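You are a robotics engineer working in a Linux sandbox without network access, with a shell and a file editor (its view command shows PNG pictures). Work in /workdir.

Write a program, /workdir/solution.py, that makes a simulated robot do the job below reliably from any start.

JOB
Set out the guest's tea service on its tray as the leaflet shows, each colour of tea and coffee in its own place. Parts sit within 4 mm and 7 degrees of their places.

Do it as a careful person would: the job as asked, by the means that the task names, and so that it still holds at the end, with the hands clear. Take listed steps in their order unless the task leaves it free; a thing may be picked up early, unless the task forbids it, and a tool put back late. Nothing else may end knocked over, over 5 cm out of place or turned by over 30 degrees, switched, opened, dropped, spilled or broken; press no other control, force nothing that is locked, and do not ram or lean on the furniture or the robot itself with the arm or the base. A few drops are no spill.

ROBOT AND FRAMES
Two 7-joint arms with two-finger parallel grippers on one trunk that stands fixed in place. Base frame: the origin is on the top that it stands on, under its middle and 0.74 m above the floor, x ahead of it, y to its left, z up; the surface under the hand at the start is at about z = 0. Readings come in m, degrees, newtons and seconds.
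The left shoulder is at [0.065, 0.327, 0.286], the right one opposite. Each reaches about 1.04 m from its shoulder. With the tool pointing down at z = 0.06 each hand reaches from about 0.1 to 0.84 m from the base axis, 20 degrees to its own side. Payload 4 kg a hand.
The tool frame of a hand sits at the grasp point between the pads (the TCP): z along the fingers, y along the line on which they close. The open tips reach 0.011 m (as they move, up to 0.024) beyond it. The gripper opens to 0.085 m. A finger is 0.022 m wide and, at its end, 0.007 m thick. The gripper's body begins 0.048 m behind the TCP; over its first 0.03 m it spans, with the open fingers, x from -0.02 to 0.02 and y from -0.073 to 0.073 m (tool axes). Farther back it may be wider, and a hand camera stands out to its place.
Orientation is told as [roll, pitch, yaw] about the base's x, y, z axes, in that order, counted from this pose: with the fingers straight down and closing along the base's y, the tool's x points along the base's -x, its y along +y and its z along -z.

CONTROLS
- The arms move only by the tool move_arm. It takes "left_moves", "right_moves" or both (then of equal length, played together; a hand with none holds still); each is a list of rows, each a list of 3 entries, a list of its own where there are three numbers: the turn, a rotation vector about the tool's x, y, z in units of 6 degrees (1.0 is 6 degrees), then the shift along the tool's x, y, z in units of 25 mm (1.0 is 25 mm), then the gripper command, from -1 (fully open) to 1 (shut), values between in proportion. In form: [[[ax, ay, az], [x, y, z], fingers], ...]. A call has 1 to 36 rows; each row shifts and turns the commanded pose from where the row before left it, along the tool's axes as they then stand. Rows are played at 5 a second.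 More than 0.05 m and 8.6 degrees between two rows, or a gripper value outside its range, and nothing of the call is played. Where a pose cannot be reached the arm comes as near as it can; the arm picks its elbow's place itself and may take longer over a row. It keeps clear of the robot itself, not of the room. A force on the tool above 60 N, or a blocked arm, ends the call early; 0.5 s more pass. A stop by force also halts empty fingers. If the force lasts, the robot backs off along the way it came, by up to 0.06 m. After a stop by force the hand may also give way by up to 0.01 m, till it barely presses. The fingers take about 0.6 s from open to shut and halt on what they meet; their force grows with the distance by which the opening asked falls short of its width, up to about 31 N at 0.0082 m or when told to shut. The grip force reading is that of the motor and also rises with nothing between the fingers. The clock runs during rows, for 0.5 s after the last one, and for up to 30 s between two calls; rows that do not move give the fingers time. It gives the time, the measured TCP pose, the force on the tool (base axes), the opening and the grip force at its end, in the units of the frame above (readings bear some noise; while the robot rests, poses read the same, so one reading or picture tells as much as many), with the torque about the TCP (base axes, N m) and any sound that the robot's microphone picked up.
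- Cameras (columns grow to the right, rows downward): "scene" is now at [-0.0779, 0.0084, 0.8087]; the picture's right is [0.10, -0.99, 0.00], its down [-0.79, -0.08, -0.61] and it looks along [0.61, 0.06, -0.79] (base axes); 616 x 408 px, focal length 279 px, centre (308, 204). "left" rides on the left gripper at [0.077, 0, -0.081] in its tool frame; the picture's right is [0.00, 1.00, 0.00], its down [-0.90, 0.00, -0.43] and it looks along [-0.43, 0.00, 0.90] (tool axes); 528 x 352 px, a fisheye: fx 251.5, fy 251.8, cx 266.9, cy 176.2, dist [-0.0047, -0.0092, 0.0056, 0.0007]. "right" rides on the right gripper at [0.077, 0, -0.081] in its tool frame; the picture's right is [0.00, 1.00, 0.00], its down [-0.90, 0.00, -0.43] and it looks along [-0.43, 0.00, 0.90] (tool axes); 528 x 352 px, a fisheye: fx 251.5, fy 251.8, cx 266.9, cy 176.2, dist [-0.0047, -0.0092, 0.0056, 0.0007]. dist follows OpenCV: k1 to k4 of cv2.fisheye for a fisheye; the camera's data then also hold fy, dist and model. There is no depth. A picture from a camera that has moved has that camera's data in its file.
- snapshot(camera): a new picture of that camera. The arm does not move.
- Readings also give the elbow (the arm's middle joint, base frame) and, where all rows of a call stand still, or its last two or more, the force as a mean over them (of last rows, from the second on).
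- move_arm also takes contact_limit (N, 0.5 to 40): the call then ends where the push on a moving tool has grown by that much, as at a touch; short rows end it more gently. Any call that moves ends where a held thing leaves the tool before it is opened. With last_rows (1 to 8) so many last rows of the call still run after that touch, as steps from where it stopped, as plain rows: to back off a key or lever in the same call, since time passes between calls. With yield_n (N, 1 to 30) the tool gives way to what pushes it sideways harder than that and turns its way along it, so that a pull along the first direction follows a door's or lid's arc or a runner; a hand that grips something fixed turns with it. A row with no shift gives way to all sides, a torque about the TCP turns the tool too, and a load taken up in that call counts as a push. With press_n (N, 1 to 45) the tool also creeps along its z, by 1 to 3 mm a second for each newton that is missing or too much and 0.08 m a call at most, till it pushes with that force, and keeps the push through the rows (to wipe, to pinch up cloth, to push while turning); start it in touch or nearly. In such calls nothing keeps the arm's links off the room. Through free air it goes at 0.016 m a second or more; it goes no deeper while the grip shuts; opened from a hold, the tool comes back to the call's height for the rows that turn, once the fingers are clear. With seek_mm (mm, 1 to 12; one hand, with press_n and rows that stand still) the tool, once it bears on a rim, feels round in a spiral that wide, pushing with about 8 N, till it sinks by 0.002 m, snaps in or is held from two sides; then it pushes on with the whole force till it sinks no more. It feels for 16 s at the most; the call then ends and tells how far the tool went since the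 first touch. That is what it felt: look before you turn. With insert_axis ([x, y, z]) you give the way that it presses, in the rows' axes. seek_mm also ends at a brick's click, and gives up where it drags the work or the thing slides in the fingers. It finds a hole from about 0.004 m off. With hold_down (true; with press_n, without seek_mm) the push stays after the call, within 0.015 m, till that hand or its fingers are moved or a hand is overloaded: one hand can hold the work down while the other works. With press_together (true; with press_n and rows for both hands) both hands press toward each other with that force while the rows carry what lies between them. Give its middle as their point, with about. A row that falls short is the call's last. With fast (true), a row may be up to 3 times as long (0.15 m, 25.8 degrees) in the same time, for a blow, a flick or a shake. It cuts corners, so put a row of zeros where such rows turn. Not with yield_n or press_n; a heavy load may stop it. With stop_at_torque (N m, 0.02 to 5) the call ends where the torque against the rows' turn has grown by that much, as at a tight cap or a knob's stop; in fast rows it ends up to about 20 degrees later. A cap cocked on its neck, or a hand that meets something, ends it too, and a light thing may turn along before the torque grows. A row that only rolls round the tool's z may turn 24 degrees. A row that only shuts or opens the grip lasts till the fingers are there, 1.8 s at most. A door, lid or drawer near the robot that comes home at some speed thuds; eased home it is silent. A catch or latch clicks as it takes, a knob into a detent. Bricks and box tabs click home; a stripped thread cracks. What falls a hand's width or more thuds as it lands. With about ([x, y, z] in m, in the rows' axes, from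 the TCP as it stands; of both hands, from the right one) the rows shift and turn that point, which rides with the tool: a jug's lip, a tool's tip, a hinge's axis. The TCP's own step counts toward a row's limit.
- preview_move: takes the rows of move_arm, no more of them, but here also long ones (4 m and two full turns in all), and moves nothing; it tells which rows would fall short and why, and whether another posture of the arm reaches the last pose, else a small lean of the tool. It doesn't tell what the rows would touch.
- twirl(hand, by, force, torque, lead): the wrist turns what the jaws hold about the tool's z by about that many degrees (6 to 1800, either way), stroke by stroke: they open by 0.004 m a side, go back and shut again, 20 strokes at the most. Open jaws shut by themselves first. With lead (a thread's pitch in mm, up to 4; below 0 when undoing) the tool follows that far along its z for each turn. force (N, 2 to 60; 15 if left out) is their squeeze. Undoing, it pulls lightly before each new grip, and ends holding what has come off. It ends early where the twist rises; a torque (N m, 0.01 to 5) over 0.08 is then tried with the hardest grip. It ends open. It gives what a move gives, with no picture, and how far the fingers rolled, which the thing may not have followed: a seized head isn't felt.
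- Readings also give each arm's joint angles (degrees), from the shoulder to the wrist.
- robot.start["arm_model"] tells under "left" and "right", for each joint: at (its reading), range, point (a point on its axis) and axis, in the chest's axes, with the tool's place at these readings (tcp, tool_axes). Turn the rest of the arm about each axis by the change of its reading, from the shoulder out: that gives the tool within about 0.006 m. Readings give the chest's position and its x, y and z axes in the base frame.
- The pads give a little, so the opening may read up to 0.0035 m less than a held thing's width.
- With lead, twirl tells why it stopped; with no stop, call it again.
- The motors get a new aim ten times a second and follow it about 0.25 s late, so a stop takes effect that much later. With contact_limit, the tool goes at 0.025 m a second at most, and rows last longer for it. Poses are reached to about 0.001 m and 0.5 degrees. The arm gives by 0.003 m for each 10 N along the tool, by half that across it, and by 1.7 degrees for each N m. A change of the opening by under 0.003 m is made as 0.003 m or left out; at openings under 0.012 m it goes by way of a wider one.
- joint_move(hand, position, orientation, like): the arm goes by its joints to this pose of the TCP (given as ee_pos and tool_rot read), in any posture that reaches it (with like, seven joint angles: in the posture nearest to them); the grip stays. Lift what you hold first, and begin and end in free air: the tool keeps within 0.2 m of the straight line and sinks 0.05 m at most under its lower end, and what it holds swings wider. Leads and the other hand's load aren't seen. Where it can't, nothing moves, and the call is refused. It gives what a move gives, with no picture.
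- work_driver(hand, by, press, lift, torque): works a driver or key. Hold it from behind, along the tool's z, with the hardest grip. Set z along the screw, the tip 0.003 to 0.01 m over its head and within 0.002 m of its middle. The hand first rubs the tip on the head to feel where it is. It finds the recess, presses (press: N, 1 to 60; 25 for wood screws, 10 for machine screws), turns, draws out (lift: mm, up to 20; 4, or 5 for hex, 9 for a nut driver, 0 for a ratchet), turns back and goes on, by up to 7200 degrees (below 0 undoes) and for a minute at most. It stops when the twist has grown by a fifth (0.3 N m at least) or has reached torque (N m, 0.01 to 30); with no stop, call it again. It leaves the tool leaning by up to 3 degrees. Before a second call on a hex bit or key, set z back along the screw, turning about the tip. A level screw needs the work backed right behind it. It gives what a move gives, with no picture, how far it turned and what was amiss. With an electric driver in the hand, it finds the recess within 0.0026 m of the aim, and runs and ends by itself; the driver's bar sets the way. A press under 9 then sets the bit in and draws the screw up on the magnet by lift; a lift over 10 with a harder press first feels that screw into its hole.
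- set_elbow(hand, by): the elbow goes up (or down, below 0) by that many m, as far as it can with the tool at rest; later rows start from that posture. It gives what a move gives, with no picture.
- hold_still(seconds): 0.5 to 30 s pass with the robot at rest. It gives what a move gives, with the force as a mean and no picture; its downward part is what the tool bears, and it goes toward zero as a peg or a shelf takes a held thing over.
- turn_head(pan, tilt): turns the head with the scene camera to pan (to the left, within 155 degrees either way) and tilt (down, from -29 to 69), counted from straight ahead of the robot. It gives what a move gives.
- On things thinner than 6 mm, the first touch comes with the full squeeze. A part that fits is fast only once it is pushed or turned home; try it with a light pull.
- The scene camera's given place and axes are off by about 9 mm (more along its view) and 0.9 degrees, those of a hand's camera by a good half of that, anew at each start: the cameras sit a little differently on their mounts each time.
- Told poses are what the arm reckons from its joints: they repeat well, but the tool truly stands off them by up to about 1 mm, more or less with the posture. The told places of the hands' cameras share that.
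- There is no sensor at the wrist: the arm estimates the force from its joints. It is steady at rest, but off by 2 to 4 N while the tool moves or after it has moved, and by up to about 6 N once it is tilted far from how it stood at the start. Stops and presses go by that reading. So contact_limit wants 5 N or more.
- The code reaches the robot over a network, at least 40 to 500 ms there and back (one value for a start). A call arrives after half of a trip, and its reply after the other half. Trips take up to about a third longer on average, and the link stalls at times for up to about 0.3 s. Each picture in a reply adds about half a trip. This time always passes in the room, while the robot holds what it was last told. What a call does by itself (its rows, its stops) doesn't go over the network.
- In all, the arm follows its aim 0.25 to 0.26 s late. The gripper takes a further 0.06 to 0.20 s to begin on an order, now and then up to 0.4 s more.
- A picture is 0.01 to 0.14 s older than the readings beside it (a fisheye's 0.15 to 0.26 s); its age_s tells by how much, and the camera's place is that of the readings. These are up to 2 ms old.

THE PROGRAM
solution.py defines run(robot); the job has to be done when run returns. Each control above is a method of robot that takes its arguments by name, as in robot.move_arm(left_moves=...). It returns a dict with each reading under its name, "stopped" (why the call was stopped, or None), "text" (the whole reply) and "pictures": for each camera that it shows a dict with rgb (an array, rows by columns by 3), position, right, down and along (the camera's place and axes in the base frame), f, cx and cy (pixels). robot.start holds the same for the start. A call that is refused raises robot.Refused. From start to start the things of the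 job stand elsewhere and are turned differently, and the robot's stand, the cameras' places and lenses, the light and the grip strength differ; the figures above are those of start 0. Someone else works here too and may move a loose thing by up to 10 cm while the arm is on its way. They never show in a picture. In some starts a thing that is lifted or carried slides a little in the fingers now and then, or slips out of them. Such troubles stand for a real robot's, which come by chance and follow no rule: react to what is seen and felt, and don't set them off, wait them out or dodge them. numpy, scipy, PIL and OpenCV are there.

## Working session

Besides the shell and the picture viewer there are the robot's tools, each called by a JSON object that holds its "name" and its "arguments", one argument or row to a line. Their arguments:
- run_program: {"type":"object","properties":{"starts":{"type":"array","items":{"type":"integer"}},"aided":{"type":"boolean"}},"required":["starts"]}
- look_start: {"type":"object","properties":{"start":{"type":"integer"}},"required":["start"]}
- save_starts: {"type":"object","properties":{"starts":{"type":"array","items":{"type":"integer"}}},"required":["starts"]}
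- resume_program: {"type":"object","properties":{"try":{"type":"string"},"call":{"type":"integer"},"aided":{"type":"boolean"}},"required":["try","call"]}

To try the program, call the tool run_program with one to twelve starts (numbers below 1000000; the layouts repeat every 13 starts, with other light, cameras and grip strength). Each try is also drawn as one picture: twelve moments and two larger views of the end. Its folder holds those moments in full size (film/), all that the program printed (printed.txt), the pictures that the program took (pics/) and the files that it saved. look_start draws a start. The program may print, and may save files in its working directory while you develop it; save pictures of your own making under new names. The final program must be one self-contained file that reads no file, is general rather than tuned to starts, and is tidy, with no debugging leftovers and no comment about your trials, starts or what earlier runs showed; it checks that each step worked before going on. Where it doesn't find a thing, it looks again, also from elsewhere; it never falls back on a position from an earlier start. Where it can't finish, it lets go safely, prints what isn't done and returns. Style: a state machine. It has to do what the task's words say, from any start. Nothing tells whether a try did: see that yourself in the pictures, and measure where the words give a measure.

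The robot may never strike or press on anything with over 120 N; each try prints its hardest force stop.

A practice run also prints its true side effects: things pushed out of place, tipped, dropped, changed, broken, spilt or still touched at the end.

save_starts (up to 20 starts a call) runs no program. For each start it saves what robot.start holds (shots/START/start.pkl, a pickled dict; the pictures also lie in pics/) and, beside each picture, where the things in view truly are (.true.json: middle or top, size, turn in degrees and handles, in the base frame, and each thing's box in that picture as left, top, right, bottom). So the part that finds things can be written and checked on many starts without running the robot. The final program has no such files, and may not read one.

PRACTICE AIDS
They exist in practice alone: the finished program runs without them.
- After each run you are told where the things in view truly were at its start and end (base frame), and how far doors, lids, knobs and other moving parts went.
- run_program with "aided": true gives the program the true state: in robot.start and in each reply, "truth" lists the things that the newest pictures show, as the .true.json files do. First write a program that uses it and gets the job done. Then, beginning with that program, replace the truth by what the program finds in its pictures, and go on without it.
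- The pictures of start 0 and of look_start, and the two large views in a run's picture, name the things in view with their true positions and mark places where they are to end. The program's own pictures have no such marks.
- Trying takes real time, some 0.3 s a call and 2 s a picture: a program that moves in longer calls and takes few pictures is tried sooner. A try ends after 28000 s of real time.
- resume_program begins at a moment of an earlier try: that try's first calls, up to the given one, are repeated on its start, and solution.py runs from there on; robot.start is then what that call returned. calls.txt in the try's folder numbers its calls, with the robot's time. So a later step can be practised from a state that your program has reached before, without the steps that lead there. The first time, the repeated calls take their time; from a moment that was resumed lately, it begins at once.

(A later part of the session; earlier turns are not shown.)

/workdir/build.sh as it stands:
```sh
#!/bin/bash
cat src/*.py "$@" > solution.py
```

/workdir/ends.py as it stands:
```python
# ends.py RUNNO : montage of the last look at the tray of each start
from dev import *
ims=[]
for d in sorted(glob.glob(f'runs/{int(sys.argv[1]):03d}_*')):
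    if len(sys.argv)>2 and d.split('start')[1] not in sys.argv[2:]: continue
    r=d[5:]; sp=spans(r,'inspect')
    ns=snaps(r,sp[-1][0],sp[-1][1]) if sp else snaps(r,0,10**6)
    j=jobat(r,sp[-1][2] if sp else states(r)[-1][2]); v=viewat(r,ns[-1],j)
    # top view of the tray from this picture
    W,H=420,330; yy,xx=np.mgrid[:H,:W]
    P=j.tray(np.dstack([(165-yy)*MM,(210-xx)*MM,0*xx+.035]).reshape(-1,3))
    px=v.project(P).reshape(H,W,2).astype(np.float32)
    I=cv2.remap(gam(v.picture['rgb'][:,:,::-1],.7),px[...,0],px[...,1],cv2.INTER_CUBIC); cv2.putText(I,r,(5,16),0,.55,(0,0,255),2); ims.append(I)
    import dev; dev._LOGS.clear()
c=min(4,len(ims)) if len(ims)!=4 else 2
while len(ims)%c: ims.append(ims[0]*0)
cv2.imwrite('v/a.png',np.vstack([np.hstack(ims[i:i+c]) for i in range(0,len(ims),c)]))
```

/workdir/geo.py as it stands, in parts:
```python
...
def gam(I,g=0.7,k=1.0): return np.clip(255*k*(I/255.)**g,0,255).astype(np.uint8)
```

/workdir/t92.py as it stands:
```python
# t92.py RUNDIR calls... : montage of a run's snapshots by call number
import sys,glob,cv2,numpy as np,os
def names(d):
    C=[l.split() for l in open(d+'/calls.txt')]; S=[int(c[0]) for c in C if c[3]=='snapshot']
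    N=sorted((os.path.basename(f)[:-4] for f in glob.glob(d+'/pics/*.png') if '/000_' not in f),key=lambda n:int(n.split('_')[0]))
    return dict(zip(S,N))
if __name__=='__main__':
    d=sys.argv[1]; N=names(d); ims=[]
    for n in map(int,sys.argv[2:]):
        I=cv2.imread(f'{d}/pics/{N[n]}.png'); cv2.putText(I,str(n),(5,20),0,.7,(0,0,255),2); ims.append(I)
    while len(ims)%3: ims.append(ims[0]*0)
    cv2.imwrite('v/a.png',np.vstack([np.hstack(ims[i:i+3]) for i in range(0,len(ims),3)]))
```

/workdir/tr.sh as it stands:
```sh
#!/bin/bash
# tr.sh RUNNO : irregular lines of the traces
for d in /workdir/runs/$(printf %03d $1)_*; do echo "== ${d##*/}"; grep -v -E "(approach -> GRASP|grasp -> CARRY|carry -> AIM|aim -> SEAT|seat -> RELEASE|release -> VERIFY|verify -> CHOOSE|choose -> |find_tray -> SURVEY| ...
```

{"name": "run_program", "arguments": {
  "starts": [103,108,112,1074,1048,1026,1035,1009,1096,1102,1045,1015]
}}

```text
start 103: the program ran to its end; ended at 1143 s after 497 calls; force stops 0; side effects: none; picture: runs/043_start103/film.png
truly, at the start (base frame, m): tea tray middle [0.53, 0.365, 0.017], turned 90.0 degrees; saucer middle [0.448, 0.015, 0.019], turned 90.0 degrees; coffee cup middle [0.698, 0.019, 0.037], turned 86.0 degrees; small water bottle middle [0.404, 0.146, 0.075], turned 29.0 degrees; saucer middle [0.574, 0.015, 0.019], turned 90.0 degrees; coffee cup middle [0.727, 0.339, 0.028], turned 113.0 degrees; small water bottle middle [0.485, 0.139, 0.075], turned 25.0 degrees; welcome card middle [0.59, 0.132, 0.052], turned 90.0 degrees; lower divider middle [0.42, 0.623, 0.025], turned 90.0 degrees; upper divider middle [0.48, 0.623, 0.029], turned 90.0 degrees; breakfast tea carton middle [0.548, 0.663,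 0.034], turned 90.0 degrees; mint tea carton middle [0.485, 0.724, 0.034], turned 135.0 degrees; camomile tea carton middle [0.549, 0.57, 0.034], turned -93.0 degrees; berry tea carton middle [0.548, 0.735, 0.034], turned 90.0 degrees; coffee capsule middle [0.721, 0.659, 0.02], turned 83.0 degrees; coffee capsule middle [0.625, 0.685, 0.023], turned -159.0 degrees
truly, at the end (base frame, m): tea tray middle [0.53, 0.365, 0.017], turned 90.0 degrees; saucer middle [0.596, 0.257, 0.017], turned 120.0 degrees; coffee cup middle [0.597, 0.267, 0.044], turned 90.0 degrees; small water bottle middle [0.456, 0.302, 0.073], turned 59.0 degrees; saucer middle [0.595, 0.367, 0.017], turned 120.0 degrees; coffee cup middle [0.596, 0.376, 0.044], turned 90.0 degrees; small water bottle middle [0.455, 0.237, 0.073], turned 40.0 degrees; welcome card middle [0.452, 0.376, 0.05], turned 90.0 degrees; lower divider middle [0.459, 0.473, 0.024], turned 90.0 degrees; upper divider middle [0.459, 0.473, 0.028], turned 0.0 degrees; breakfast tea carton middle [0.435, 0.449, 0.033], turned 90.0 degrees; mint tea carton middle [0.435, 0.497, 0.033], turned 90.0 degrees; camomile tea carton middle [0.484, 0.449, 0.033], turned -90.0 degrees; berry tea carton middle [0.484, 0.498, 0.033], turned 90.0 degrees; coffee capsule middle [0.63, 0.504, 0.021], turned 78.0 degrees; coffee capsule middle [0.631, 0.452, 0.021], turned -174.0 degrees
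real s 1326 cpu 137 calls 497 clock 1143.0

start 108: the program ran to its end; ended at 1087 s after 509 calls; force stops 0; side effects: none; picture: runs/043_start108/film.png
truly, at the start (base frame, m): tea tray middle [0.53, 0.315, 0.017], turned 90.0 degrees; saucer middle [0.448, -0.035, 0.019], turned 90.0 degrees; coffee cup middle [0.711, -0.049, 0.037], turned -40.0 degrees; small water bottle middle [0.245, 0.027, 0.066], turned 96.0 degrees; saucer middle [0.574, -0.035, 0.019], turned 90.0 degrees; coffee cup middle [0.676, 0.063, 0.037], turned 90.0 degrees; small water bottle middle [0.51, 0.087, 0.075], turned 90.0 degrees; welcome card middle [0.59, 0.082, 0.052], turned 90.0 degrees; lower divider middle [0.42, 0.573, 0.025], turned 90.0 degrees; upper divider middle [0.48, 0.573, 0.029], turned 90.0 degrees; breakfast tea carton middle [0.548, 0.613, 0.034], turned 90.0 degrees; mint tea carton middle [0.477, 0.667, 0.034], turned -66.0 degrees; camomile tea carton middle [0.548, 0.541, 0.034], turned 90.0 degrees; berry tea carton middle [0.548, 0.685, 0.034], turned 90.0 degrees; coffee capsule middle [0.632, 0.736, 0.019], turned -176.0 degrees; coffee capsule middle [0.613, 0.613, 0.023], turned 90.0 degrees
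truly, at the end (base frame, m): tea tray middle [0.53, 0.315, 0.017], turned 90.0 degrees; saucer middle [0.596, 0.207, 0.017], turned 120.0 degrees; coffee cup middle [0.597, 0.216, 0.044], turned 91.0 degrees; small water bottle middle [0.456, 0.187, 0.073], turned 141.0 degrees; saucer middle [0.596, 0.317, 0.017], turned 120.0 degrees; coffee cup middle [0.596, 0.327, 0.044], turned 90.0 degrees; small water bottle middle [0.456, 0.253, 0.073], turned 105.0 degrees; welcome card middle [0.451, 0.326, 0.05], turned 90.0 degrees; upper divider middle [0.46, 0.423, 0.028], turned 0.0 degrees; breakfast tea carton middle [0.435, 0.4, 0.033], turned 90.0 degrees; mint tea carton middle [0.436, 0.447, 0.033], turned -90.0 degrees; camomile tea carton middle [0.484, 0.399, 0.033], turned 90.0 degrees; berry tea carton middle [0.483, 0.447, 0.033], turned 90.0 degrees; coffee capsule middle [0.631, 0.454, 0.021], turned 153.0 degrees; coffee capsule middle [0.631, 0.401, 0.021], turned 75.0 degrees; coffee capsule middle [0.582, 0.454, 0.021], turned -84.0 degrees
real s 1317 cpu 139 calls 509 clock 1087.2

start 112: the program ran to its end; ended at 1242 s after 591 calls; force stops 0; side effects: none; picture: runs/043_start112/film.png
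truly, at the start (base frame, m): tea tray middle [0.523, 0.452, 0.017], turned 90.0 degrees; saucer middle [0.453, 0.087, 0.019], turned 89.0 degrees; coffee cup middle [0.694, 0.069, 0.037], turned -113.0 degrees; small water bottle middle [0.409, 0.187, 0.075], turned 88.0 degrees; saucer middle [0.579, 0.086, 0.019], turned 89.0 degrees; coffee cup middle [0.705, 0.177, 0.037], turned 77.0 degrees; small water bottle middle [0.516, 0.208, 0.075], turned 89.0 degrees; welcome card middle [0.596, 0.202, 0.052], turned 89.0 degrees; lower divider middle [0.423, 0.708, 0.025], turned 90.0 degrees; upper divider middle [0.483, 0.708, 0.029], turned 90.0 degrees; breakfast tea carton middle [0.551, 0.748, 0.034], turned 90.0 degrees; mint tea carton middle [0.468, 0.82, 0.034], turned 90.0 degrees; camomile tea carton middle [0.527, 0.686, 0.034], turned 174.0 degrees; berry tea carton middle [0.558, 0.854, 0.034], turned -140.0 degrees; coffee capsule middle [0.726, 0.709, 0.019], turned -142.0 degrees; coffee capsule middle [0.616, 0.748, 0.023], turned 90.0 degrees
truly, at the end (base frame, m): tea tray middle [0.524, 0.452, 0.017], turned 90.0 degrees; saucer middle [0.59, 0.345, 0.017], turned 109.0 degrees; coffee cup middle [0.59, 0.353, 0.044], turned 91.0 degrees; small water bottle middle [0.45, 0.323, 0.073], turned 103.0 degrees; saucer middle [0.589, 0.454, 0.017], turned 117.0 degrees; coffee cup middle [0.59, 0.463, 0.044], turned 90.0 degrees; small water bottle middle [0.45, 0.389, 0.073], turned 120.0 degrees; welcome card middle [0.442, 0.461, 0.05], turned 90.0 degrees; lower divider middle [0.452, 0.559, 0.024], turned 90.0 degrees; upper divider middle [0.451, 0.559, 0.028], turned 1.0 degrees; breakfast tea carton middle [0.428, 0.535, 0.033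], turned 90.0 degrees; mint tea carton middle [0.428, 0.584, 0.033], turned 90.0 degrees; camomile tea carton middle [0.477, 0.536, 0.033], turned -180.0 degrees; berry tea carton middle [0.476, 0.584, 0.033], turned -90.0 degrees; coffee capsule middle [0.623, 0.592, 0.021], turned -126.0 degrees; coffee capsule middle [0.624, 0.539, 0.021], turned 75.0 degrees
carry: the left hand fell short: stopped in row 26 (left hand): the held thing left the tool; the commanded pose is now the measured one
real s 1455 cpu 149 calls 591 clock 1242.1

start 1074: the program ran to its end; ended at 1192 s after 513 calls; force stops 0; side effects: none; picture: runs/043_start1074/film.png
truly, at the start (base frame, m): tea tray middle [0.524, 0.452, 0.017], turned 90.0 degrees; saucer middle [0.453, 0.087, 0.019], turned 89.0 degrees; coffee cup middle [0.694, 0.069, 0.037], turned -113.0 degrees; small water bottle middle [0.409, 0.187, 0.075], turned 88.0 degrees; saucer middle [0.579, 0.085, 0.019], turned 89.0 degrees; coffee cup middle [0.705, 0.177, 0.037], turned 77.0 degrees; small water bottle middle [0.517, 0.208, 0.075], turned 89.0 degrees; welcome card middle [0.596, 0.202, 0.052], turned 89.0 degrees; lower divider middle [0.423, 0.708, 0.025], turned 90.0 degrees; upper divider middle [0.483, 0.708, 0.029], turned 90.0 degrees; breakfast tea carton middle [0.551, 0.748, 0.034], turned 90.0 degrees; mint tea carton middle [0.468, 0.82, 0.034], turned 90.0 degrees; camomile tea carton middle [0.527, 0.686, 0.034], turned 174.0 degrees; berry tea carton middle [0.558, 0.854, 0.034], turned -140.0 degrees; coffee capsule middle [0.726, 0.709, 0.019], turned -142.0 degrees; coffee capsule middle [0.616, 0.748, 0.023], turned 90.0 degrees
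truly, at the end (base frame, m): tea tray middle [0.524, 0.452, 0.017], turned 90.0 degrees; saucer middle [0.59, 0.345, 0.017], turned 120.0 degrees; coffee cup middle [0.59, 0.353, 0.044], turned 90.0 degrees; small water bottle middle [0.45, 0.322, 0.073], turned 103.0 degrees; saucer middle [0.59, 0.454, 0.017], turned 134.0 degrees; coffee cup middle [0.59, 0.463, 0.044], turned 90.0 degrees; small water bottle middle [0.449, 0.389, 0.073], turned 120.0 degrees; welcome card middle [0.442, 0.461, 0.05], turned 90.0 degrees; lower divider middle [0.452, 0.559, 0.024], turned 91.0 degrees; upper divider middle [0.452, 0.559, 0.028], turned 1.0 degrees; breakfast tea carton middle [0.428, 0.536, 0.033], turned 91.0 degrees; mint tea carton middle [0.427, 0.584, 0.033], turned 90.0 degrees; camomile tea carton middle [0.477, 0.536, 0.033], turned -179.0 degrees; berry tea carton middle [0.475, 0.582, 0.033], turned -90.0 degrees; coffee capsule middle [0.623, 0.592, 0.021], turned -143.0 degrees; coffee capsule middle [0.624, 0.539, 0.021], turned 45.0 degrees
real s 1386 cpu 143 calls 513 clock 1191.5

start 1048: the program ran to its end; ended at 1642 s after 672 calls; force stops 0; side effects: none; picture: runs/043_start1048/film.png
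truly, at the start (base frame, m): tea tray middle [0.524, 0.452, 0.017], turned 90.0 degrees; saucer middle [0.453, 0.087, 0.019], turned 89.0 degrees; coffee cup middle [0.694, 0.069, 0.037], turned -113.0 degrees; small water bottle middle [0.409, 0.187, 0.075], turned 88.0 degrees; saucer middle [0.579, 0.085, 0.019], turned 89.0 degrees; coffee cup middle [0.705, 0.177, 0.037], turned 77.0 degrees; small water bottle middle [0.517, 0.208, 0.075], turned 89.0 degrees; welcome card middle [0.596, 0.202, 0.052], turned 89.0 degrees; lower divider middle [0.423, 0.708, 0.025], turned 90.0 degrees; upper divider middle [0.483, 0.708, 0.029], turned 90.0 degrees; breakfast tea carton middle [0.551, 0.748, 0.034], turned 90.0 degrees; mint tea carton middle [0.468, 0.82, 0.034], turned 90.0 degrees; camomile tea carton middle [0.527, 0.686, 0.034], turned 174.0 degrees; berry tea carton middle [0.558, 0.854, 0.034], turned -140.0 degrees; coffee capsule middle [0.726, 0.709, 0.019], turned -142.0 degrees; coffee capsule middle [0.616, 0.748, 0.023], turned 90.0 degrees
truly, at the end (base frame, m): tea tray middle [0.524, 0.452, 0.017], turned 90.0 degrees; saucer middle [0.591, 0.345, 0.017], turned 120.0 degrees; coffee cup middle [0.591, 0.354, 0.044], turned 90.0 degrees; small water bottle middle [0.45, 0.323, 0.073], turned 104.0 degrees; saucer middle [0.589, 0.455, 0.017], turned 135.0 degrees; coffee cup middle [0.589, 0.463, 0.044], turned 91.0 degrees; small water bottle middle [0.449, 0.39, 0.073], turned 120.0 degrees; welcome card middle [0.444, 0.461, 0.05], turned 90.0 degrees; lower divider middle [0.452, 0.559, 0.024], turned 90.0 degrees; upper divider middle [0.452, 0.559, 0.028], turned 1.0 degrees; breakfast tea carton middle [0.428, 0.536, 0.033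], turned 91.0 degrees; mint tea carton middle [0.428, 0.584, 0.033], turned 90.0 degrees; camomile tea carton middle [0.475, 0.535, 0.033], turned -179.0 degrees; berry tea carton middle [0.477, 0.583, 0.033], turned 90.0 degrees; coffee capsule middle [0.623, 0.592, 0.021], turned -143.0 degrees; coffee capsule middle [0.623, 0.539, 0.021], turned 75.0 degrees
square_up: the left hand fell short: stopped in row 14 (left hand): the held thing left the tool; the commanded pose is now the measured one
carry: the left hand fell short: stopped in row 6 (left hand): the held thing left the tool; the commanded pose is now the measured one
carry: the left hand fell short: stopped in row 20 (left hand): the held thing left the tool; the commanded pose is now the measured one
real s 1687 cpu 201 calls 672 clock 1642.2

start 1026: the program ran to its end; ended at 956 s after 490 calls; force stops 0; side effects: none; picture: runs/043_start1026/film.png
truly, at the start (base frame, m): tea tray middle [0.53, 0.365, 0.017], turned 90.0 degrees; saucer middle [0.448, 0.015, 0.019], turned 90.0 degrees; coffee cup middle [0.698, 0.019, 0.037], turned 86.0 degrees; small water bottle middle [0.404, 0.146, 0.075], turned 29.0 degrees; saucer middle [0.574, 0.015, 0.019], turned 90.0 degrees; coffee cup middle [0.727, 0.339, 0.028], turned 113.0 degrees; small water bottle middle [0.485, 0.139, 0.075], turned 25.0 degrees; welcome card middle [0.59, 0.132, 0.052], turned 90.0 degrees; lower divider middle [0.42, 0.623, 0.025], turned 90.0 degrees; upper divider middle [0.48, 0.623, 0.029], turned 90.0 degrees; breakfast tea carton middle [0.548, 0.663, 0.034], turned 90.0 degrees; mint tea carton middle [0.485, 0.724, 0.034], turned 135.0 degrees; camomile tea carton middle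 [0.549, 0.57, 0.034], turned -93.0 degrees; berry tea carton middle [0.548, 0.735, 0.034], turned 90.0 degrees; coffee capsule middle [0.721, 0.659, 0.02], turned 83.0 degrees; coffee capsule middle [0.625, 0.685, 0.023], turned -159.0 degrees
truly, at the end (base frame, m): tea tray middle [0.53, 0.365, 0.017], turned 90.0 degrees; saucer middle [0.596, 0.258, 0.017], turned 120.0 degrees; coffee cup middle [0.596, 0.266, 0.044], turned 90.0 degrees; small water bottle middle [0.455, 0.237, 0.073], turned 44.0 degrees; saucer middle [0.596, 0.368, 0.017], turned 120.0 degrees; coffee cup middle [0.596, 0.376, 0.044], turned 90.0 degrees; small water bottle middle [0.455, 0.303, 0.073], turned 40.0 degrees; welcome card middle [0.45, 0.376, 0.05], turned 90.0 degrees; lower divider middle [0.459, 0.473, 0.024], turned 90.0 degrees; upper divider middle [0.459, 0.473, 0.028], turned 0.0 degrees; breakfast tea carton middle [0.435, 0.449, 0.033], turned 90.0 degrees; mint tea carton middle [0.435, 0.498, 0.033], turned 90.0 degrees; camomile tea carton middle [0.484, 0.449, 0.033], turned -90.0 degrees; berry tea carton middle [0.483, 0.497, 0.033], turned 90.0 degrees; coffee capsule middle [0.631, 0.504, 0.021], turned 81.0 degrees; coffee capsule middle [0.631, 0.451, 0.021], turned -174.0 degrees
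real s 1177 cpu 134 calls 490 clock 956.4

start 1035: the program ran to its end; ended at 1211 s after 495 calls; force stops 0; side effects: none; picture: runs/043_start1035/film.png
truly, at the start (base frame, m): tea tray middle [0.524, 0.452, 0.017], turned 90.0 degrees; saucer middle [0.453, 0.087, 0.019], turned 89.0 degrees; coffee cup middle [0.694, 0.069, 0.037], turned -113.0 degrees; small water bottle middle [0.409, 0.187, 0.075], turned 88.0 degrees; saucer middle [0.579, 0.085, 0.019], turned 89.0 degrees; coffee cup middle [0.705, 0.177, 0.037], turned 77.0 degrees; small water bottle middle [0.517, 0.208, 0.075], turned 89.0 degrees; welcome card middle [0.596, 0.202, 0.052], turned 89.0 degrees; lower divider middle [0.423, 0.708, 0.025], turned 90.0 degrees; upper divider middle [0.483, 0.708, 0.029], turned 90.0 degrees; breakfast tea carton middle [0.551, 0.748, 0.034], turned 90.0 degrees; mint tea carton middle [0.468, 0.82, 0.034], turned 90.0 degrees; camomile tea carton middle [0.527, 0.686, 0.034], turned 174.0 degrees; berry tea carton middle [0.558, 0.854, 0.034], turned -140.0 degrees; coffee capsule middle [0.726, 0.709, 0.019], turned -142.0 degrees; coffee capsule middle [0.616, 0.748, 0.023], turned 90.0 degrees
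truly, at the end (base frame, m): tea tray middle [0.524, 0.452, 0.017], turned 90.0 degrees; saucer middle [0.591, 0.345, 0.017], turned 120.0 degrees; coffee cup middle [0.592, 0.353, 0.044], turned 91.0 degrees; small water bottle middle [0.45, 0.323, 0.073], turned 103.0 degrees; saucer middle [0.589, 0.455, 0.017], turned 135.0 degrees; coffee cup middle [0.59, 0.463, 0.044], turned 90.0 degrees; small water bottle middle [0.45, 0.39, 0.073], turned 120.0 degrees; welcome card middle [0.444, 0.461, 0.05], turned 90.0 degrees; lower divider middle [0.452, 0.559, 0.024], turned 90.0 degrees; upper divider middle [0.452, 0.56, 0.028], turned 0.0 degrees; breakfast tea carton middle [0.429, 0.535, 0.033], turned 91.0 degrees; mint tea carton middle [0.429, 0.583, 0.033], turned 91.0 degrees; camomile tea carton middle [0.477, 0.535, 0.033], turned -180.0 degrees; berry tea carton middle [0.475, 0.583, 0.033], turned -179.0 degrees; coffee capsule middle [0.624, 0.592, 0.021], turned -145.0 degrees; coffee capsule middle [0.624, 0.538, 0.021], turned 76.0 degrees
real s 1332 cpu 136 calls 495 clock 1210.8

start 1009: the program ran to its end; ended at 1176 s after 528 calls; force stops 0; side effects: none; picture: runs/043_start1009/film.png
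truly, at the start (base frame, m): tea tray middle [0.524, 0.452, 0.017], turned 90.0 degrees; saucer middle [0.453, 0.087, 0.019], turned 89.0 degrees; coffee cup middle [0.694, 0.069, 0.037], turned -113.0 degrees; small water bottle middle [0.409, 0.187, 0.075], turned 88.0 degrees; saucer middle [0.579, 0.085, 0.019], turned 89.0 degrees; coffee cup middle [0.705, 0.177, 0.037], turned 77.0 degrees; small water bottle middle [0.517, 0.208, 0.075], turned 89.0 degrees; welcome card middle [0.596, 0.202, 0.052], turned 89.0 degrees; lower divider middle [0.423, 0.708, 0.025], turned 90.0 degrees; upper divider middle [0.483, 0.708, 0.029], turned 90.0 degrees; breakfast tea carton middle [0.551, 0.748, 0.034], turned 90.0 degrees; mint tea carton middle [0.468, 0.82, 0.034], turned 90.0 degrees; camomile tea carton middle [0.527, 0.686, 0.034], turned 174.0 degrees; berry tea carton middle [0.558, 0.854, 0.034], turned -140.0 degrees; coffee capsule middle [0.726, 0.709, 0.019], turned -142.0 degrees; coffee capsule middle [0.616, 0.748, 0.023], turned 90.0 degrees
truly, at the end (base frame, m): tea tray middle [0.524, 0.452, 0.017], turned 90.0 degrees; saucer middle [0.59, 0.345, 0.017], turned 120.0 degrees; coffee cup middle [0.591, 0.353, 0.044], turned 91.0 degrees; small water bottle middle [0.45, 0.323, 0.073], turned 103.0 degrees; saucer middle [0.59, 0.455, 0.017], turned 135.0 degrees; coffee cup middle [0.59, 0.463, 0.044], turned 90.0 degrees; small water bottle middle [0.449, 0.39, 0.073], turned 119.0 degrees; welcome card middle [0.443, 0.461, 0.05], turned 90.0 degrees; lower divider middle [0.452, 0.559, 0.024], turned 90.0 degrees; upper divider middle [0.452, 0.559, 0.028], turned 0.0 degrees; breakfast tea carton middle [0.429, 0.536, 0.033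], turned 90.0 degrees; mint tea carton middle [0.428, 0.584, 0.033], turned 91.0 degrees; camomile tea carton middle [0.477, 0.535, 0.033], turned -179.0 degrees; berry tea carton middle [0.474, 0.583, 0.033], turned -180.0 degrees; coffee capsule middle [0.623, 0.591, 0.021], turned -128.0 degrees; coffee capsule middle [0.624, 0.538, 0.021], turned 75.0 degrees
real s 1375 cpu 154 calls 528 clock 1175.5

start 1096: the program ran to its end; ended at 1008 s after 491 calls; force stops 0; side effects: none; picture: runs/043_start1096/film.png
truly, at the start (base frame, m): tea tray middle [0.53, 0.315, 0.017], turned 90.0 degrees; saucer middle [0.448, -0.035, 0.019], turned 90.0 degrees; coffee cup middle [0.711, -0.049, 0.037], turned -40.0 degrees; small water bottle middle [0.245, 0.027, 0.066], turned 96.0 degrees; saucer middle [0.574, -0.035, 0.019], turned 90.0 degrees; coffee cup middle [0.676, 0.063, 0.037], turned 90.0 degrees; small water bottle middle [0.51, 0.087, 0.075], turned 90.0 degrees; welcome card middle [0.59, 0.082, 0.052], turned 90.0 degrees; lower divider middle [0.42, 0.573, 0.025], turned 90.0 degrees; upper divider middle [0.48, 0.573, 0.029], turned 90.0 degrees; breakfast tea carton middle [0.548, 0.613, 0.034], turned 90.0 degrees; mint tea carton middle [0.477, 0.667, 0.034], turned -66.0 degrees; camomile tea carton middle [0.548, 0.541, 0.034], turned 90.0 degrees; berry tea carton middle [0.548, 0.685, 0.034], turned 90.0 degrees; coffee capsule middle [0.632, 0.736, 0.019], turned -176.0 degrees; coffee capsule middle [0.613, 0.613, 0.023], turned 90.0 degrees
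truly, at the end (base frame, m): tea tray middle [0.53, 0.315, 0.017], turned 90.0 degrees; saucer middle [0.596, 0.207, 0.017], turned 120.0 degrees; coffee cup middle [0.596, 0.215, 0.044], turned 90.0 degrees; small water bottle middle [0.455, 0.186, 0.073], turned 141.0 degrees; saucer middle [0.596, 0.317, 0.017], turned 120.0 degrees; coffee cup middle [0.596, 0.326, 0.044], turned 90.0 degrees; small water bottle middle [0.456, 0.253, 0.073], turned 105.0 degrees; welcome card middle [0.449, 0.326, 0.05], turned 90.0 degrees; lower divider middle [0.459, 0.423, 0.024], turned 90.0 degrees; upper divider middle [0.46, 0.423, 0.028], turned 0.0 degrees; breakfast tea carton middle [0.436, 0.399, 0.033], turned 90.0 degrees; mint tea carton middle [0.435, 0.448, 0.033], turned -90.0 degrees; camomile tea carton middle [0.484, 0.399, 0.033], turned 89.0 degrees; berry tea carton middle [0.484, 0.447, 0.033], turned 90.0 degrees; coffee capsule middle [0.631, 0.455, 0.021], turned 141.0 degrees; coffee capsule middle [0.63, 0.401, 0.021], turned 75.0 degrees
real s 1230 cpu 136 calls 491 clock 1008.4

start 1102: the program ran to its end; ended at 1157 s after 532 calls; force stops 0; side effects: none; picture: runs/043_start1102/film.png
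truly, at the start (base frame, m): tea tray middle [0.53, 0.465, 0.017], turned 90.0 degrees; saucer middle [0.448, 0.115, 0.019], turned 90.0 degrees; coffee cup middle [0.725, 0.016, 0.022], turned -148.0 degrees; small water bottle middle [0.307, 0.194, 0.066], turned 48.0 degrees; saucer middle [0.574, 0.115, 0.019], turned 90.0 degrees; coffee cup middle [0.699, 0.225, 0.037], turned -143.0 degrees; small water bottle middle [0.51, 0.237, 0.075], turned 90.0 degrees; welcome card middle [0.59, 0.232, 0.052], turned 90.0 degrees; lower divider middle [0.42, 0.723, 0.025], turned 90.0 degrees; upper divider middle [0.48, 0.723, 0.029], turned 90.0 degrees; breakfast tea carton middle [0.533, 0.749, 0.034], turned 95.0 degrees; mint tea carton middle [0.467, 0.866, 0.034], turned -53.0 degrees; camomile tea carton middle [0.548, 0.691, 0.034], turned 90.0 degrees; berry tea carton middle [0.548, 0.835, 0.034], turned 90.0 degrees; coffee capsule middle [0.677, 0.702, 0.023], turned 160.0 degrees; coffee capsule middle [0.613, 0.763, 0.023], turned 90.0 degrees
truly, at the end (base frame, m): tea tray middle [0.53, 0.465, 0.017], turned 90.0 degrees; saucer middle [0.597, 0.357, 0.017], turned 120.0 degrees; coffee cup middle [0.596, 0.366, 0.044], turned 90.0 degrees; small water bottle middle [0.456, 0.337, 0.073], turned 78.0 degrees; saucer middle [0.596, 0.468, 0.017], turned 120.0 degrees; coffee cup middle [0.596, 0.476, 0.044], turned 91.0 degrees; small water bottle middle [0.456, 0.404, 0.073], turned 105.0 degrees; welcome card middle [0.45, 0.475, 0.05], turned 90.0 degrees; lower divider middle [0.459, 0.573, 0.024], turned 90.0 degrees; upper divider middle [0.459, 0.573, 0.028], turned 0.0 degrees; breakfast tea carton middle [0.435, 0.549, 0.033], turned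 90.0 degrees; mint tea carton middle [0.435, 0.598, 0.033], turned -90.0 degrees; camomile tea carton middle [0.484, 0.549, 0.033], turned 90.0 degrees; berry tea carton middle [0.483, 0.598, 0.033], turned 90.0 degrees; coffee capsule middle [0.63, 0.552, 0.021], turned 145.0 degrees; coffee capsule middle [0.629, 0.605, 0.021], turned 75.0 degrees
real s 1409 cpu 178 calls 532 clock 1157.3

start 1045: the program ran to its end; ended at 1115 s after 467 calls; force stops 0; side effects: none; picture: runs/043_start1045/film.png
truly, at the start (base frame, m): tea tray middle [0.53, 0.315, 0.017], turned 90.0 degrees; saucer middle [0.448, -0.035, 0.019], turned 90.0 degrees; coffee cup middle [0.733, -0.041, 0.028], turned -81.0 degrees; small water bottle middle [0.425, 0.087, 0.075], turned 90.0 degrees; saucer middle [0.574, -0.035, 0.019], turned 90.0 degrees; coffee cup middle [0.676, 0.063, 0.037], turned 90.0 degrees; small water bottle middle [0.515, 0.098, 0.075], turned 137.0 degrees; welcome card middle [0.59, 0.082, 0.052], turned 90.0 degrees; lower divider middle [0.42, 0.573, 0.025], turned 90.0 degrees; upper divider middle [0.48, 0.573, 0.029], turned 90.0 degrees; breakfast tea carton middle [0.548, 0.613, 0.034], turned 90.0 degrees; mint tea carton middle [0.458, 0.708, 0.034], turned -141.0 degrees; camomile tea carton middle [0.548, 0.541, 0.034], turned 90.0 degrees; berry tea carton middle [0.524, 0.702, 0.034], turned 59.0 degrees; coffee capsule middle [0.711, 0.405, 0.014], turned 115.0 degrees; coffee capsule middle [0.613, 0.613, 0.023], turned 90.0 degrees
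truly, at the end (base frame, m): tea tray middle [0.53, 0.315, 0.017], turned 90.0 degrees; saucer middle [0.596, 0.207, 0.017], turned 120.0 degrees; coffee cup middle [0.595, 0.215, 0.044], turned 91.0 degrees; small water bottle middle [0.455, 0.186, 0.073], turned 105.0 degrees; saucer middle [0.597, 0.317, 0.017], turned 121.0 degrees; coffee cup middle [0.596, 0.325, 0.044], turned 90.0 degrees; small water bottle middle [0.455, 0.254, 0.073], turned 152.0 degrees; welcome card middle [0.45, 0.325, 0.05], turned 90.0 degrees; lower divider middle [0.459, 0.423, 0.024], turned 90.0 degrees; upper divider middle [0.459, 0.423, 0.028], turned 0.0 degrees; breakfast tea carton middle [0.435, 0.399, 0.033], turned 90.0 degrees; mint tea carton middle [0.435, 0.448, 0.033], turned -180.0 degrees; camomile tea carton middle [0.484, 0.399, 0.033], turned 90.0 degrees; berry tea carton middle [0.484, 0.447, 0.033], turned 0.0 degrees; coffee capsule middle [0.631, 0.401, 0.021], turned 115.0 degrees; coffee capsule middle [0.63, 0.454, 0.021], turned 75.0 degrees
real s 1291 cpu 128 calls 467 clock 1115.1

start 1015: the program ran to its end; ended at 1423 s after 645 calls; force stops 0; side effects: none; picture: runs/043_start1015/film.png
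truly, at the start (base frame, m): tea tray middle [0.53, 0.365, 0.017], turned 90.0 degrees; saucer middle [0.448, 0.015, 0.019], turned 90.0 degrees; coffee cup middle [0.679, -0.079, 0.026], turned -30.0 degrees; small water bottle middle [0.245, 0.102, 0.066], turned -69.0 degrees; saucer middle [0.574, 0.015, 0.019], turned 90.0 degrees; coffee cup middle [0.723, 0.21, 0.028], turned 77.0 degrees; small water bottle middle [0.51, 0.137, 0.075], turned 90.0 degrees; welcome card middle [0.59, 0.132, 0.052], turned 90.0 degrees; lower divider middle [0.42, 0.623, 0.025], turned 90.0 degrees; upper divider middle [0.48, 0.623, 0.029], turned 90.0 degrees; breakfast tea carton middle [0.548, 0.663, 0.034], turned 90.0 degrees; mint tea carton middle [0.485, 0.711, 0.034], turned 117.0 degrees; camomile tea carton middle [0.551, 0.598, 0.034], turned 120.0 degrees; berry tea carton middle [0.467, 0.769, 0.034], turned -88.0 degrees; coffee capsule middle [0.712, 0.53, 0.014], turned -158.0 degrees; coffee capsule middle [0.613, 0.663, 0.023], turned 90.0 degrees
truly, at the end (base frame, m): tea tray middle [0.53, 0.365, 0.017], turned 90.0 degrees; saucer middle [0.595, 0.257, 0.017], turned 120.0 degrees; coffee cup middle [0.597, 0.265, 0.044], turned 90.0 degrees; small water bottle middle [0.455, 0.238, 0.073], turned -41.0 degrees; saucer middle [0.596, 0.368, 0.017], turned 120.0 degrees; coffee cup middle [0.595, 0.376, 0.044], turned 90.0 degrees; small water bottle middle [0.456, 0.302, 0.073], turned 105.0 degrees; welcome card middle [0.449, 0.376, 0.05], turned 90.0 degrees; lower divider middle [0.459, 0.473, 0.024], turned 90.0 degrees; upper divider middle [0.458, 0.472, 0.028], turned 0.0 degrees; breakfast tea carton middle [0.435, 0.449, 0.033],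 turned 90.0 degrees; mint tea carton middle [0.435, 0.498, 0.033], turned 90.0 degrees; camomile tea carton middle [0.483, 0.449, 0.033], turned 90.0 degrees; berry tea carton middle [0.483, 0.497, 0.033], turned -90.0 degrees; coffee capsule middle [0.63, 0.451, 0.021], turned -158.0 degrees; coffee capsule middle [0.63, 0.504, 0.021], turned 75.0 degrees
carry: the left hand fell short: stopped in row 8 (left hand): the held thing left the tool; the commanded pose is now the measured one
real s 1669 cpu 235 calls 645 clock 1423.4
```

```bash
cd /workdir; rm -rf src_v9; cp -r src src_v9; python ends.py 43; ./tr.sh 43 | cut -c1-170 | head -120
```

```text
== 043_start1009
6-38 t106 cpu52 survey -> CHOOSE []
164-165 t388 cpu1 verify -> STUDY 
165-176 t415 cpu9 study -> CHOOSE 
282-295 t660 cpu3 study -> CHOOSE 
295-295 t660 cpu0 detour -> APPROACH 
316-327 t726 cpu2 study -> CHOOSE 
477-483 t1036 cpu0 approach -> CHOOSE 
483-490 t1054 cpu3 search -> CHOOSE []
490-500 t1082 cpu7 study -> CHOOSE 
== 043_start1015
6-38 t97 cpu71 survey -> CHOOSE []
69-71 t181 cpu0 carry -> TROUBLE the left hand fell short: stopped in row 8 (left hand): the held thing left the tool; the commanded pose is now the m
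73-81 t211 cpu5 search -> CHOOSE []
81-91 t240 cpu19 study -> CHOOSE 
104-107 t290 cpu0 seat -> SQUARE_UP 
107-109 t300 cpu0 square_up -> CARRY 
112-115 t312 cpu0 seat -> SQUARE_UP 
115-117 t322 cpu0 square_up -> CARRY 
148-154 t389 cpu0 approach -> CHOOSE 
154-161 t415 cpu6 search -> CHOOSE []
161-171 t443 cpu10 study -> CHOOSE 
270-273 t647 cpu0 seat -> AIM 
302-310 t705 cpu3 study -> CHOOSE 
310-310 t705 cpu0 detour -> APPROACH 
332-343 t770 cpu4 study -> CHOOSE 
537-551 t1165 cpu5 study -> CHOOSE 
551-551 t1165 cpu15 detour -> APPROACH 
571-583 t1254 cpu8 study -> CHOOSE 
583-583 t1254 cpu0 detour -> APPROACH 
595-596 t1291 cpu1 aim -> CARRY 
606-617 t1344 cpu7 study -> CHOOSE 
== 043_start1026
6-38 t97 cpu51 survey -> CHOOSE []
268-279 t554 cpu2 study -> CHOOSE 
279-279 t554 cpu0 detour -> APPROACH 
300-311 t608 cpu2 study -> CHOOSE 
== 043_start103
6-38 t108 cpu52 survey -> CHOOSE []
115-118 t305 cpu0 seat -> AIM 
274-285 t662 cpu3 study -> CHOOSE 
285-285 t662 cpu0 detour -> APPROACH 
306-317 t727 cpu2 study -> CHOOSE 
== 043_start1035
6-38 t113 cpu52 survey -> CHOOSE []
272-283 t699 cpu3 study -> CHOOSE 
283-283 t699 cpu0 detour -> APPROACH 
304-315 t770 cpu2 study -> CHOOSE 
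== 043_start1045
6-38 t117 cpu50 survey -> CHOOSE []
72-75 t224 cpu0 seat -> SQUARE_UP 
75-77 t234 cpu0 square_up -> CARRY 
80-83 t249 cpu0 seat -> SQUARE_UP 
83-85 t259 cpu0 square_up -> CARRY 
== 043_start1048
6-38 t107 cpu52 survey -> CHOOSE []
51-54 t172 cpu0 seat -> SQUARE_UP 
54-55 t175 cpu0 square_up -> TROUBLE the left hand fell short: stopped in row 14 (left hand): the held thing left the tool; the commanded pose is now 
57-65 t208 cpu11 search -> CHOOSE []
65-75 t248 cpu8 study -> CHOOSE 
75-75 t248 cpu6 detour -> CHOOSE 
75-85 t296 cpu9 study -> CHOOSE 
116-118 t383 cpu0 carry -> TROUBLE the left hand fell short: stopped in row 6 (left hand): the held thing left the tool; the commanded pose is now the
120-127 t413 cpu1 search -> CHOOSE []
127-137 t441 cpu11 study -> CHOOSE 
231-233 t658 cpu0 carry -> TROUBLE the left hand fell short: stopped in row 20 (left hand): the held thing left the tool; the commanded pose is now th
235-242 t685 cpu1 search -> CHOOSE []
242-252 t713 cpu5 study -> CHOOSE 
252-252 t713 cpu2 detour -> APPROACH 
272-283 t791 cpu3 study -> CHOOSE 
283-283 t791 cpu0 detour -> APPROACH 
283-288 t802 cpu0 approach -> CHOOSE 
288-288 t802 cpu0 detour -> APPROACH 
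309-320 t874 cpu3 study -> CHOOSE 
447-462 t1178 cpu2 study -> CHOOSE 
462-462 t1178 cpu0 detour -> APPROACH 
483-492 t1237 cpu2 study -> CHOOSE 
== 043_start1074
6-38 t106 cpu53 survey -> CHOOSE []
249-255 t606 cpu0 approach -> CHOOSE 
255-262 t628 cpu0 search -> CHOOSE []
262-272 t652 cpu3 study -> CHOOSE 
292-305 t722 cpu3 study -> CHOOSE 
305-305 t722 cpu0 detour -> APPROACH 
326-335 t783 cpu2 study -> CHOOSE 
== 043_start108
6-38 t108 cpu53 survey -> CHOOSE []
72-75 t205 cpu0 seat -> SQUARE_UP 
75-77 t215 cpu0 square_up -> CARRY 
164-167 t395 cpu0 seat -> AIM 
280-291 t638 cpu3 study -> CHOOSE 
291-291 t638 cpu0 detour -> APPROACH 
291-296 t647 cpu0 approach -> CHOOSE 
296-296 t647 cpu0 detour -> APPROACH 
318-329 t709 cpu2 study -> CHOOSE 
== 043_start1096
6-38 t107 cpu52 survey -> CHOOSE []
268-279 t578 cpu2 study -> CHOOSE 
279-279 t578 cpu0 detour -> APPROACH 
300-311 t641 cpu2 study -> CHOOSE 
== 043_start1102
6-39 t100 cpu63 survey -> CHOOSE []
73-76 t195 cpu0 seat -> SQUARE_UP 
76-78 t205 cpu0 square_up -> CARRY 
429-440 t905 cpu7 study -> CHOOSE 
440-440 t905 cpu11 detour -> APPROACH 
461-473 t997 cpu8 study -> CHOOSE 
473-473 t997 cpu0 detour -> APPROACH 
493-504 t1069 cpu7 study -> CHOOSE 
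== 043_start112
6-38 t96 cpu52 survey -> CHOOSE []
72-75 t196 cpu0 seat -> SQUARE_UP 
75-77 t205 cpu0 square_up -> CARRY 
278-291 t604 cpu3 study -> CHOOSE 
291-291 t604 cpu0 detour -> APPROACH 
312-323 t663 cpu2 study -> CHOOSE 
405-411 t824 cpu0 approach -> CHOOSE 
411-418 t846 cpu1 search -> CHOOSE []
418-428 t872 cpu1 study -> CHOOSE 
463-465 t942 cpu0 carry -> TROUBLE the left hand fell short: stopped in row 26 (left hand): the held thing left the tool; the commanded pose is now th
```

View /workdir/v/a.png

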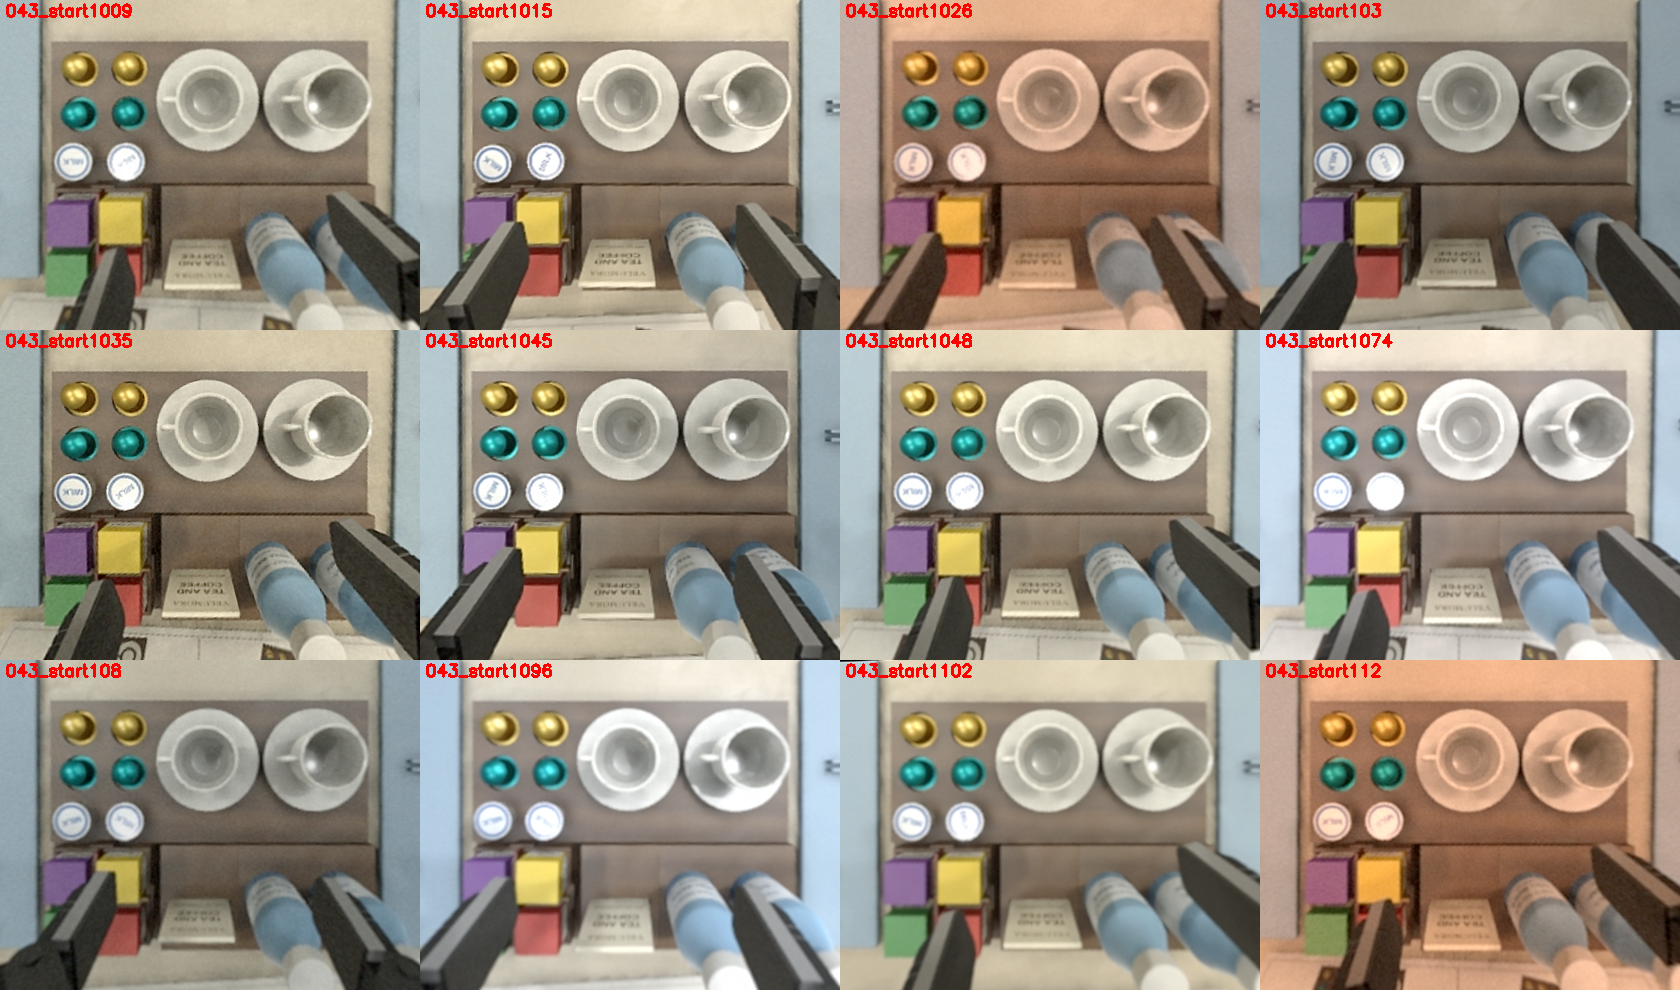

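```bash
cd /workdir && ./build.sh && cp solution.py final_v9.py && python -c "import solution" && cat ends.py && cat > ends2.py <<'E'
# ends2.py RUNNO : last snapshot of every start of a final-build run -> v/a.png
import sys,glob,cv2,numpy as np
from t92 import names
from geo import gam
ims=[]
for d in sorted(glob.glob(f'runs/{int(sys.argv[1]):03d}_*')):
    N=names(d); I=cv2.imread(f'{d}/pics/{N[max(N)]}.png')[10:310,80:450]
    I=cv2.resize(gam(I,.7),(420,340),interpolation=cv2.INTER_CUBIC); cv2.putText(I,d[5:],(5,18),0,.55,(0,0,255),2); ims.append(I)
while len(ims)%4: ims.append(ims[0]*0)
cv2.imwrite('v/a.png',np.vstack([np.hstack(ims[i:i+4]) for i in range(0,len(ims),4)]))
E
```

```text
# ends.py RUNNO : montage of the last look at the tray of each start
from dev import *
ims=[]
for d in sorted(glob.glob(f'runs/{int(sys.argv[1]):03d}_*')):
    if len(sys.argv)>2 and d.split('start')[1] not in sys.argv[2:]: continue
    r=d[5:]; sp=spans(r,'inspect')
    ns=snaps(r,sp[-1][0],sp[-1][1]) if sp else snaps(r,0,10**6)
    j=jobat(r,sp[-1][2] if sp else states(r)[-1][2]); v=viewat(r,ns[-1],j)
    # top view of the tray from this picture
    W,H=420,330; yy,xx=np.mgrid[:H,:W]
    P=j.tray(np.dstack([(165-yy)*MM,(210-xx)*MM,0*xx+.035]).reshape(-1,3))
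    px=v.project(P).reshape(H,W,2).astype(np.float32)
    I=cv2.remap(gam(v.picture['rgb'][:,:,::-1],.7),px[...,0],px[...,1],cv2.INTER_CUBIC); cv2.putText(I,r,(5,16),0,.55,(0,0,255),2); ims.append(I)
    import dev; dev._LOGS.clear()
c=min(4,len(ims)) if len(ims)!=4 else 2
while len(ims)%c: ims.append(ims[0]*0)
cv2.imwrite('v/a.png',np.vstack([np.hstack(ims[i:i+c]) for i in range(0,len(ims),c)]))
```

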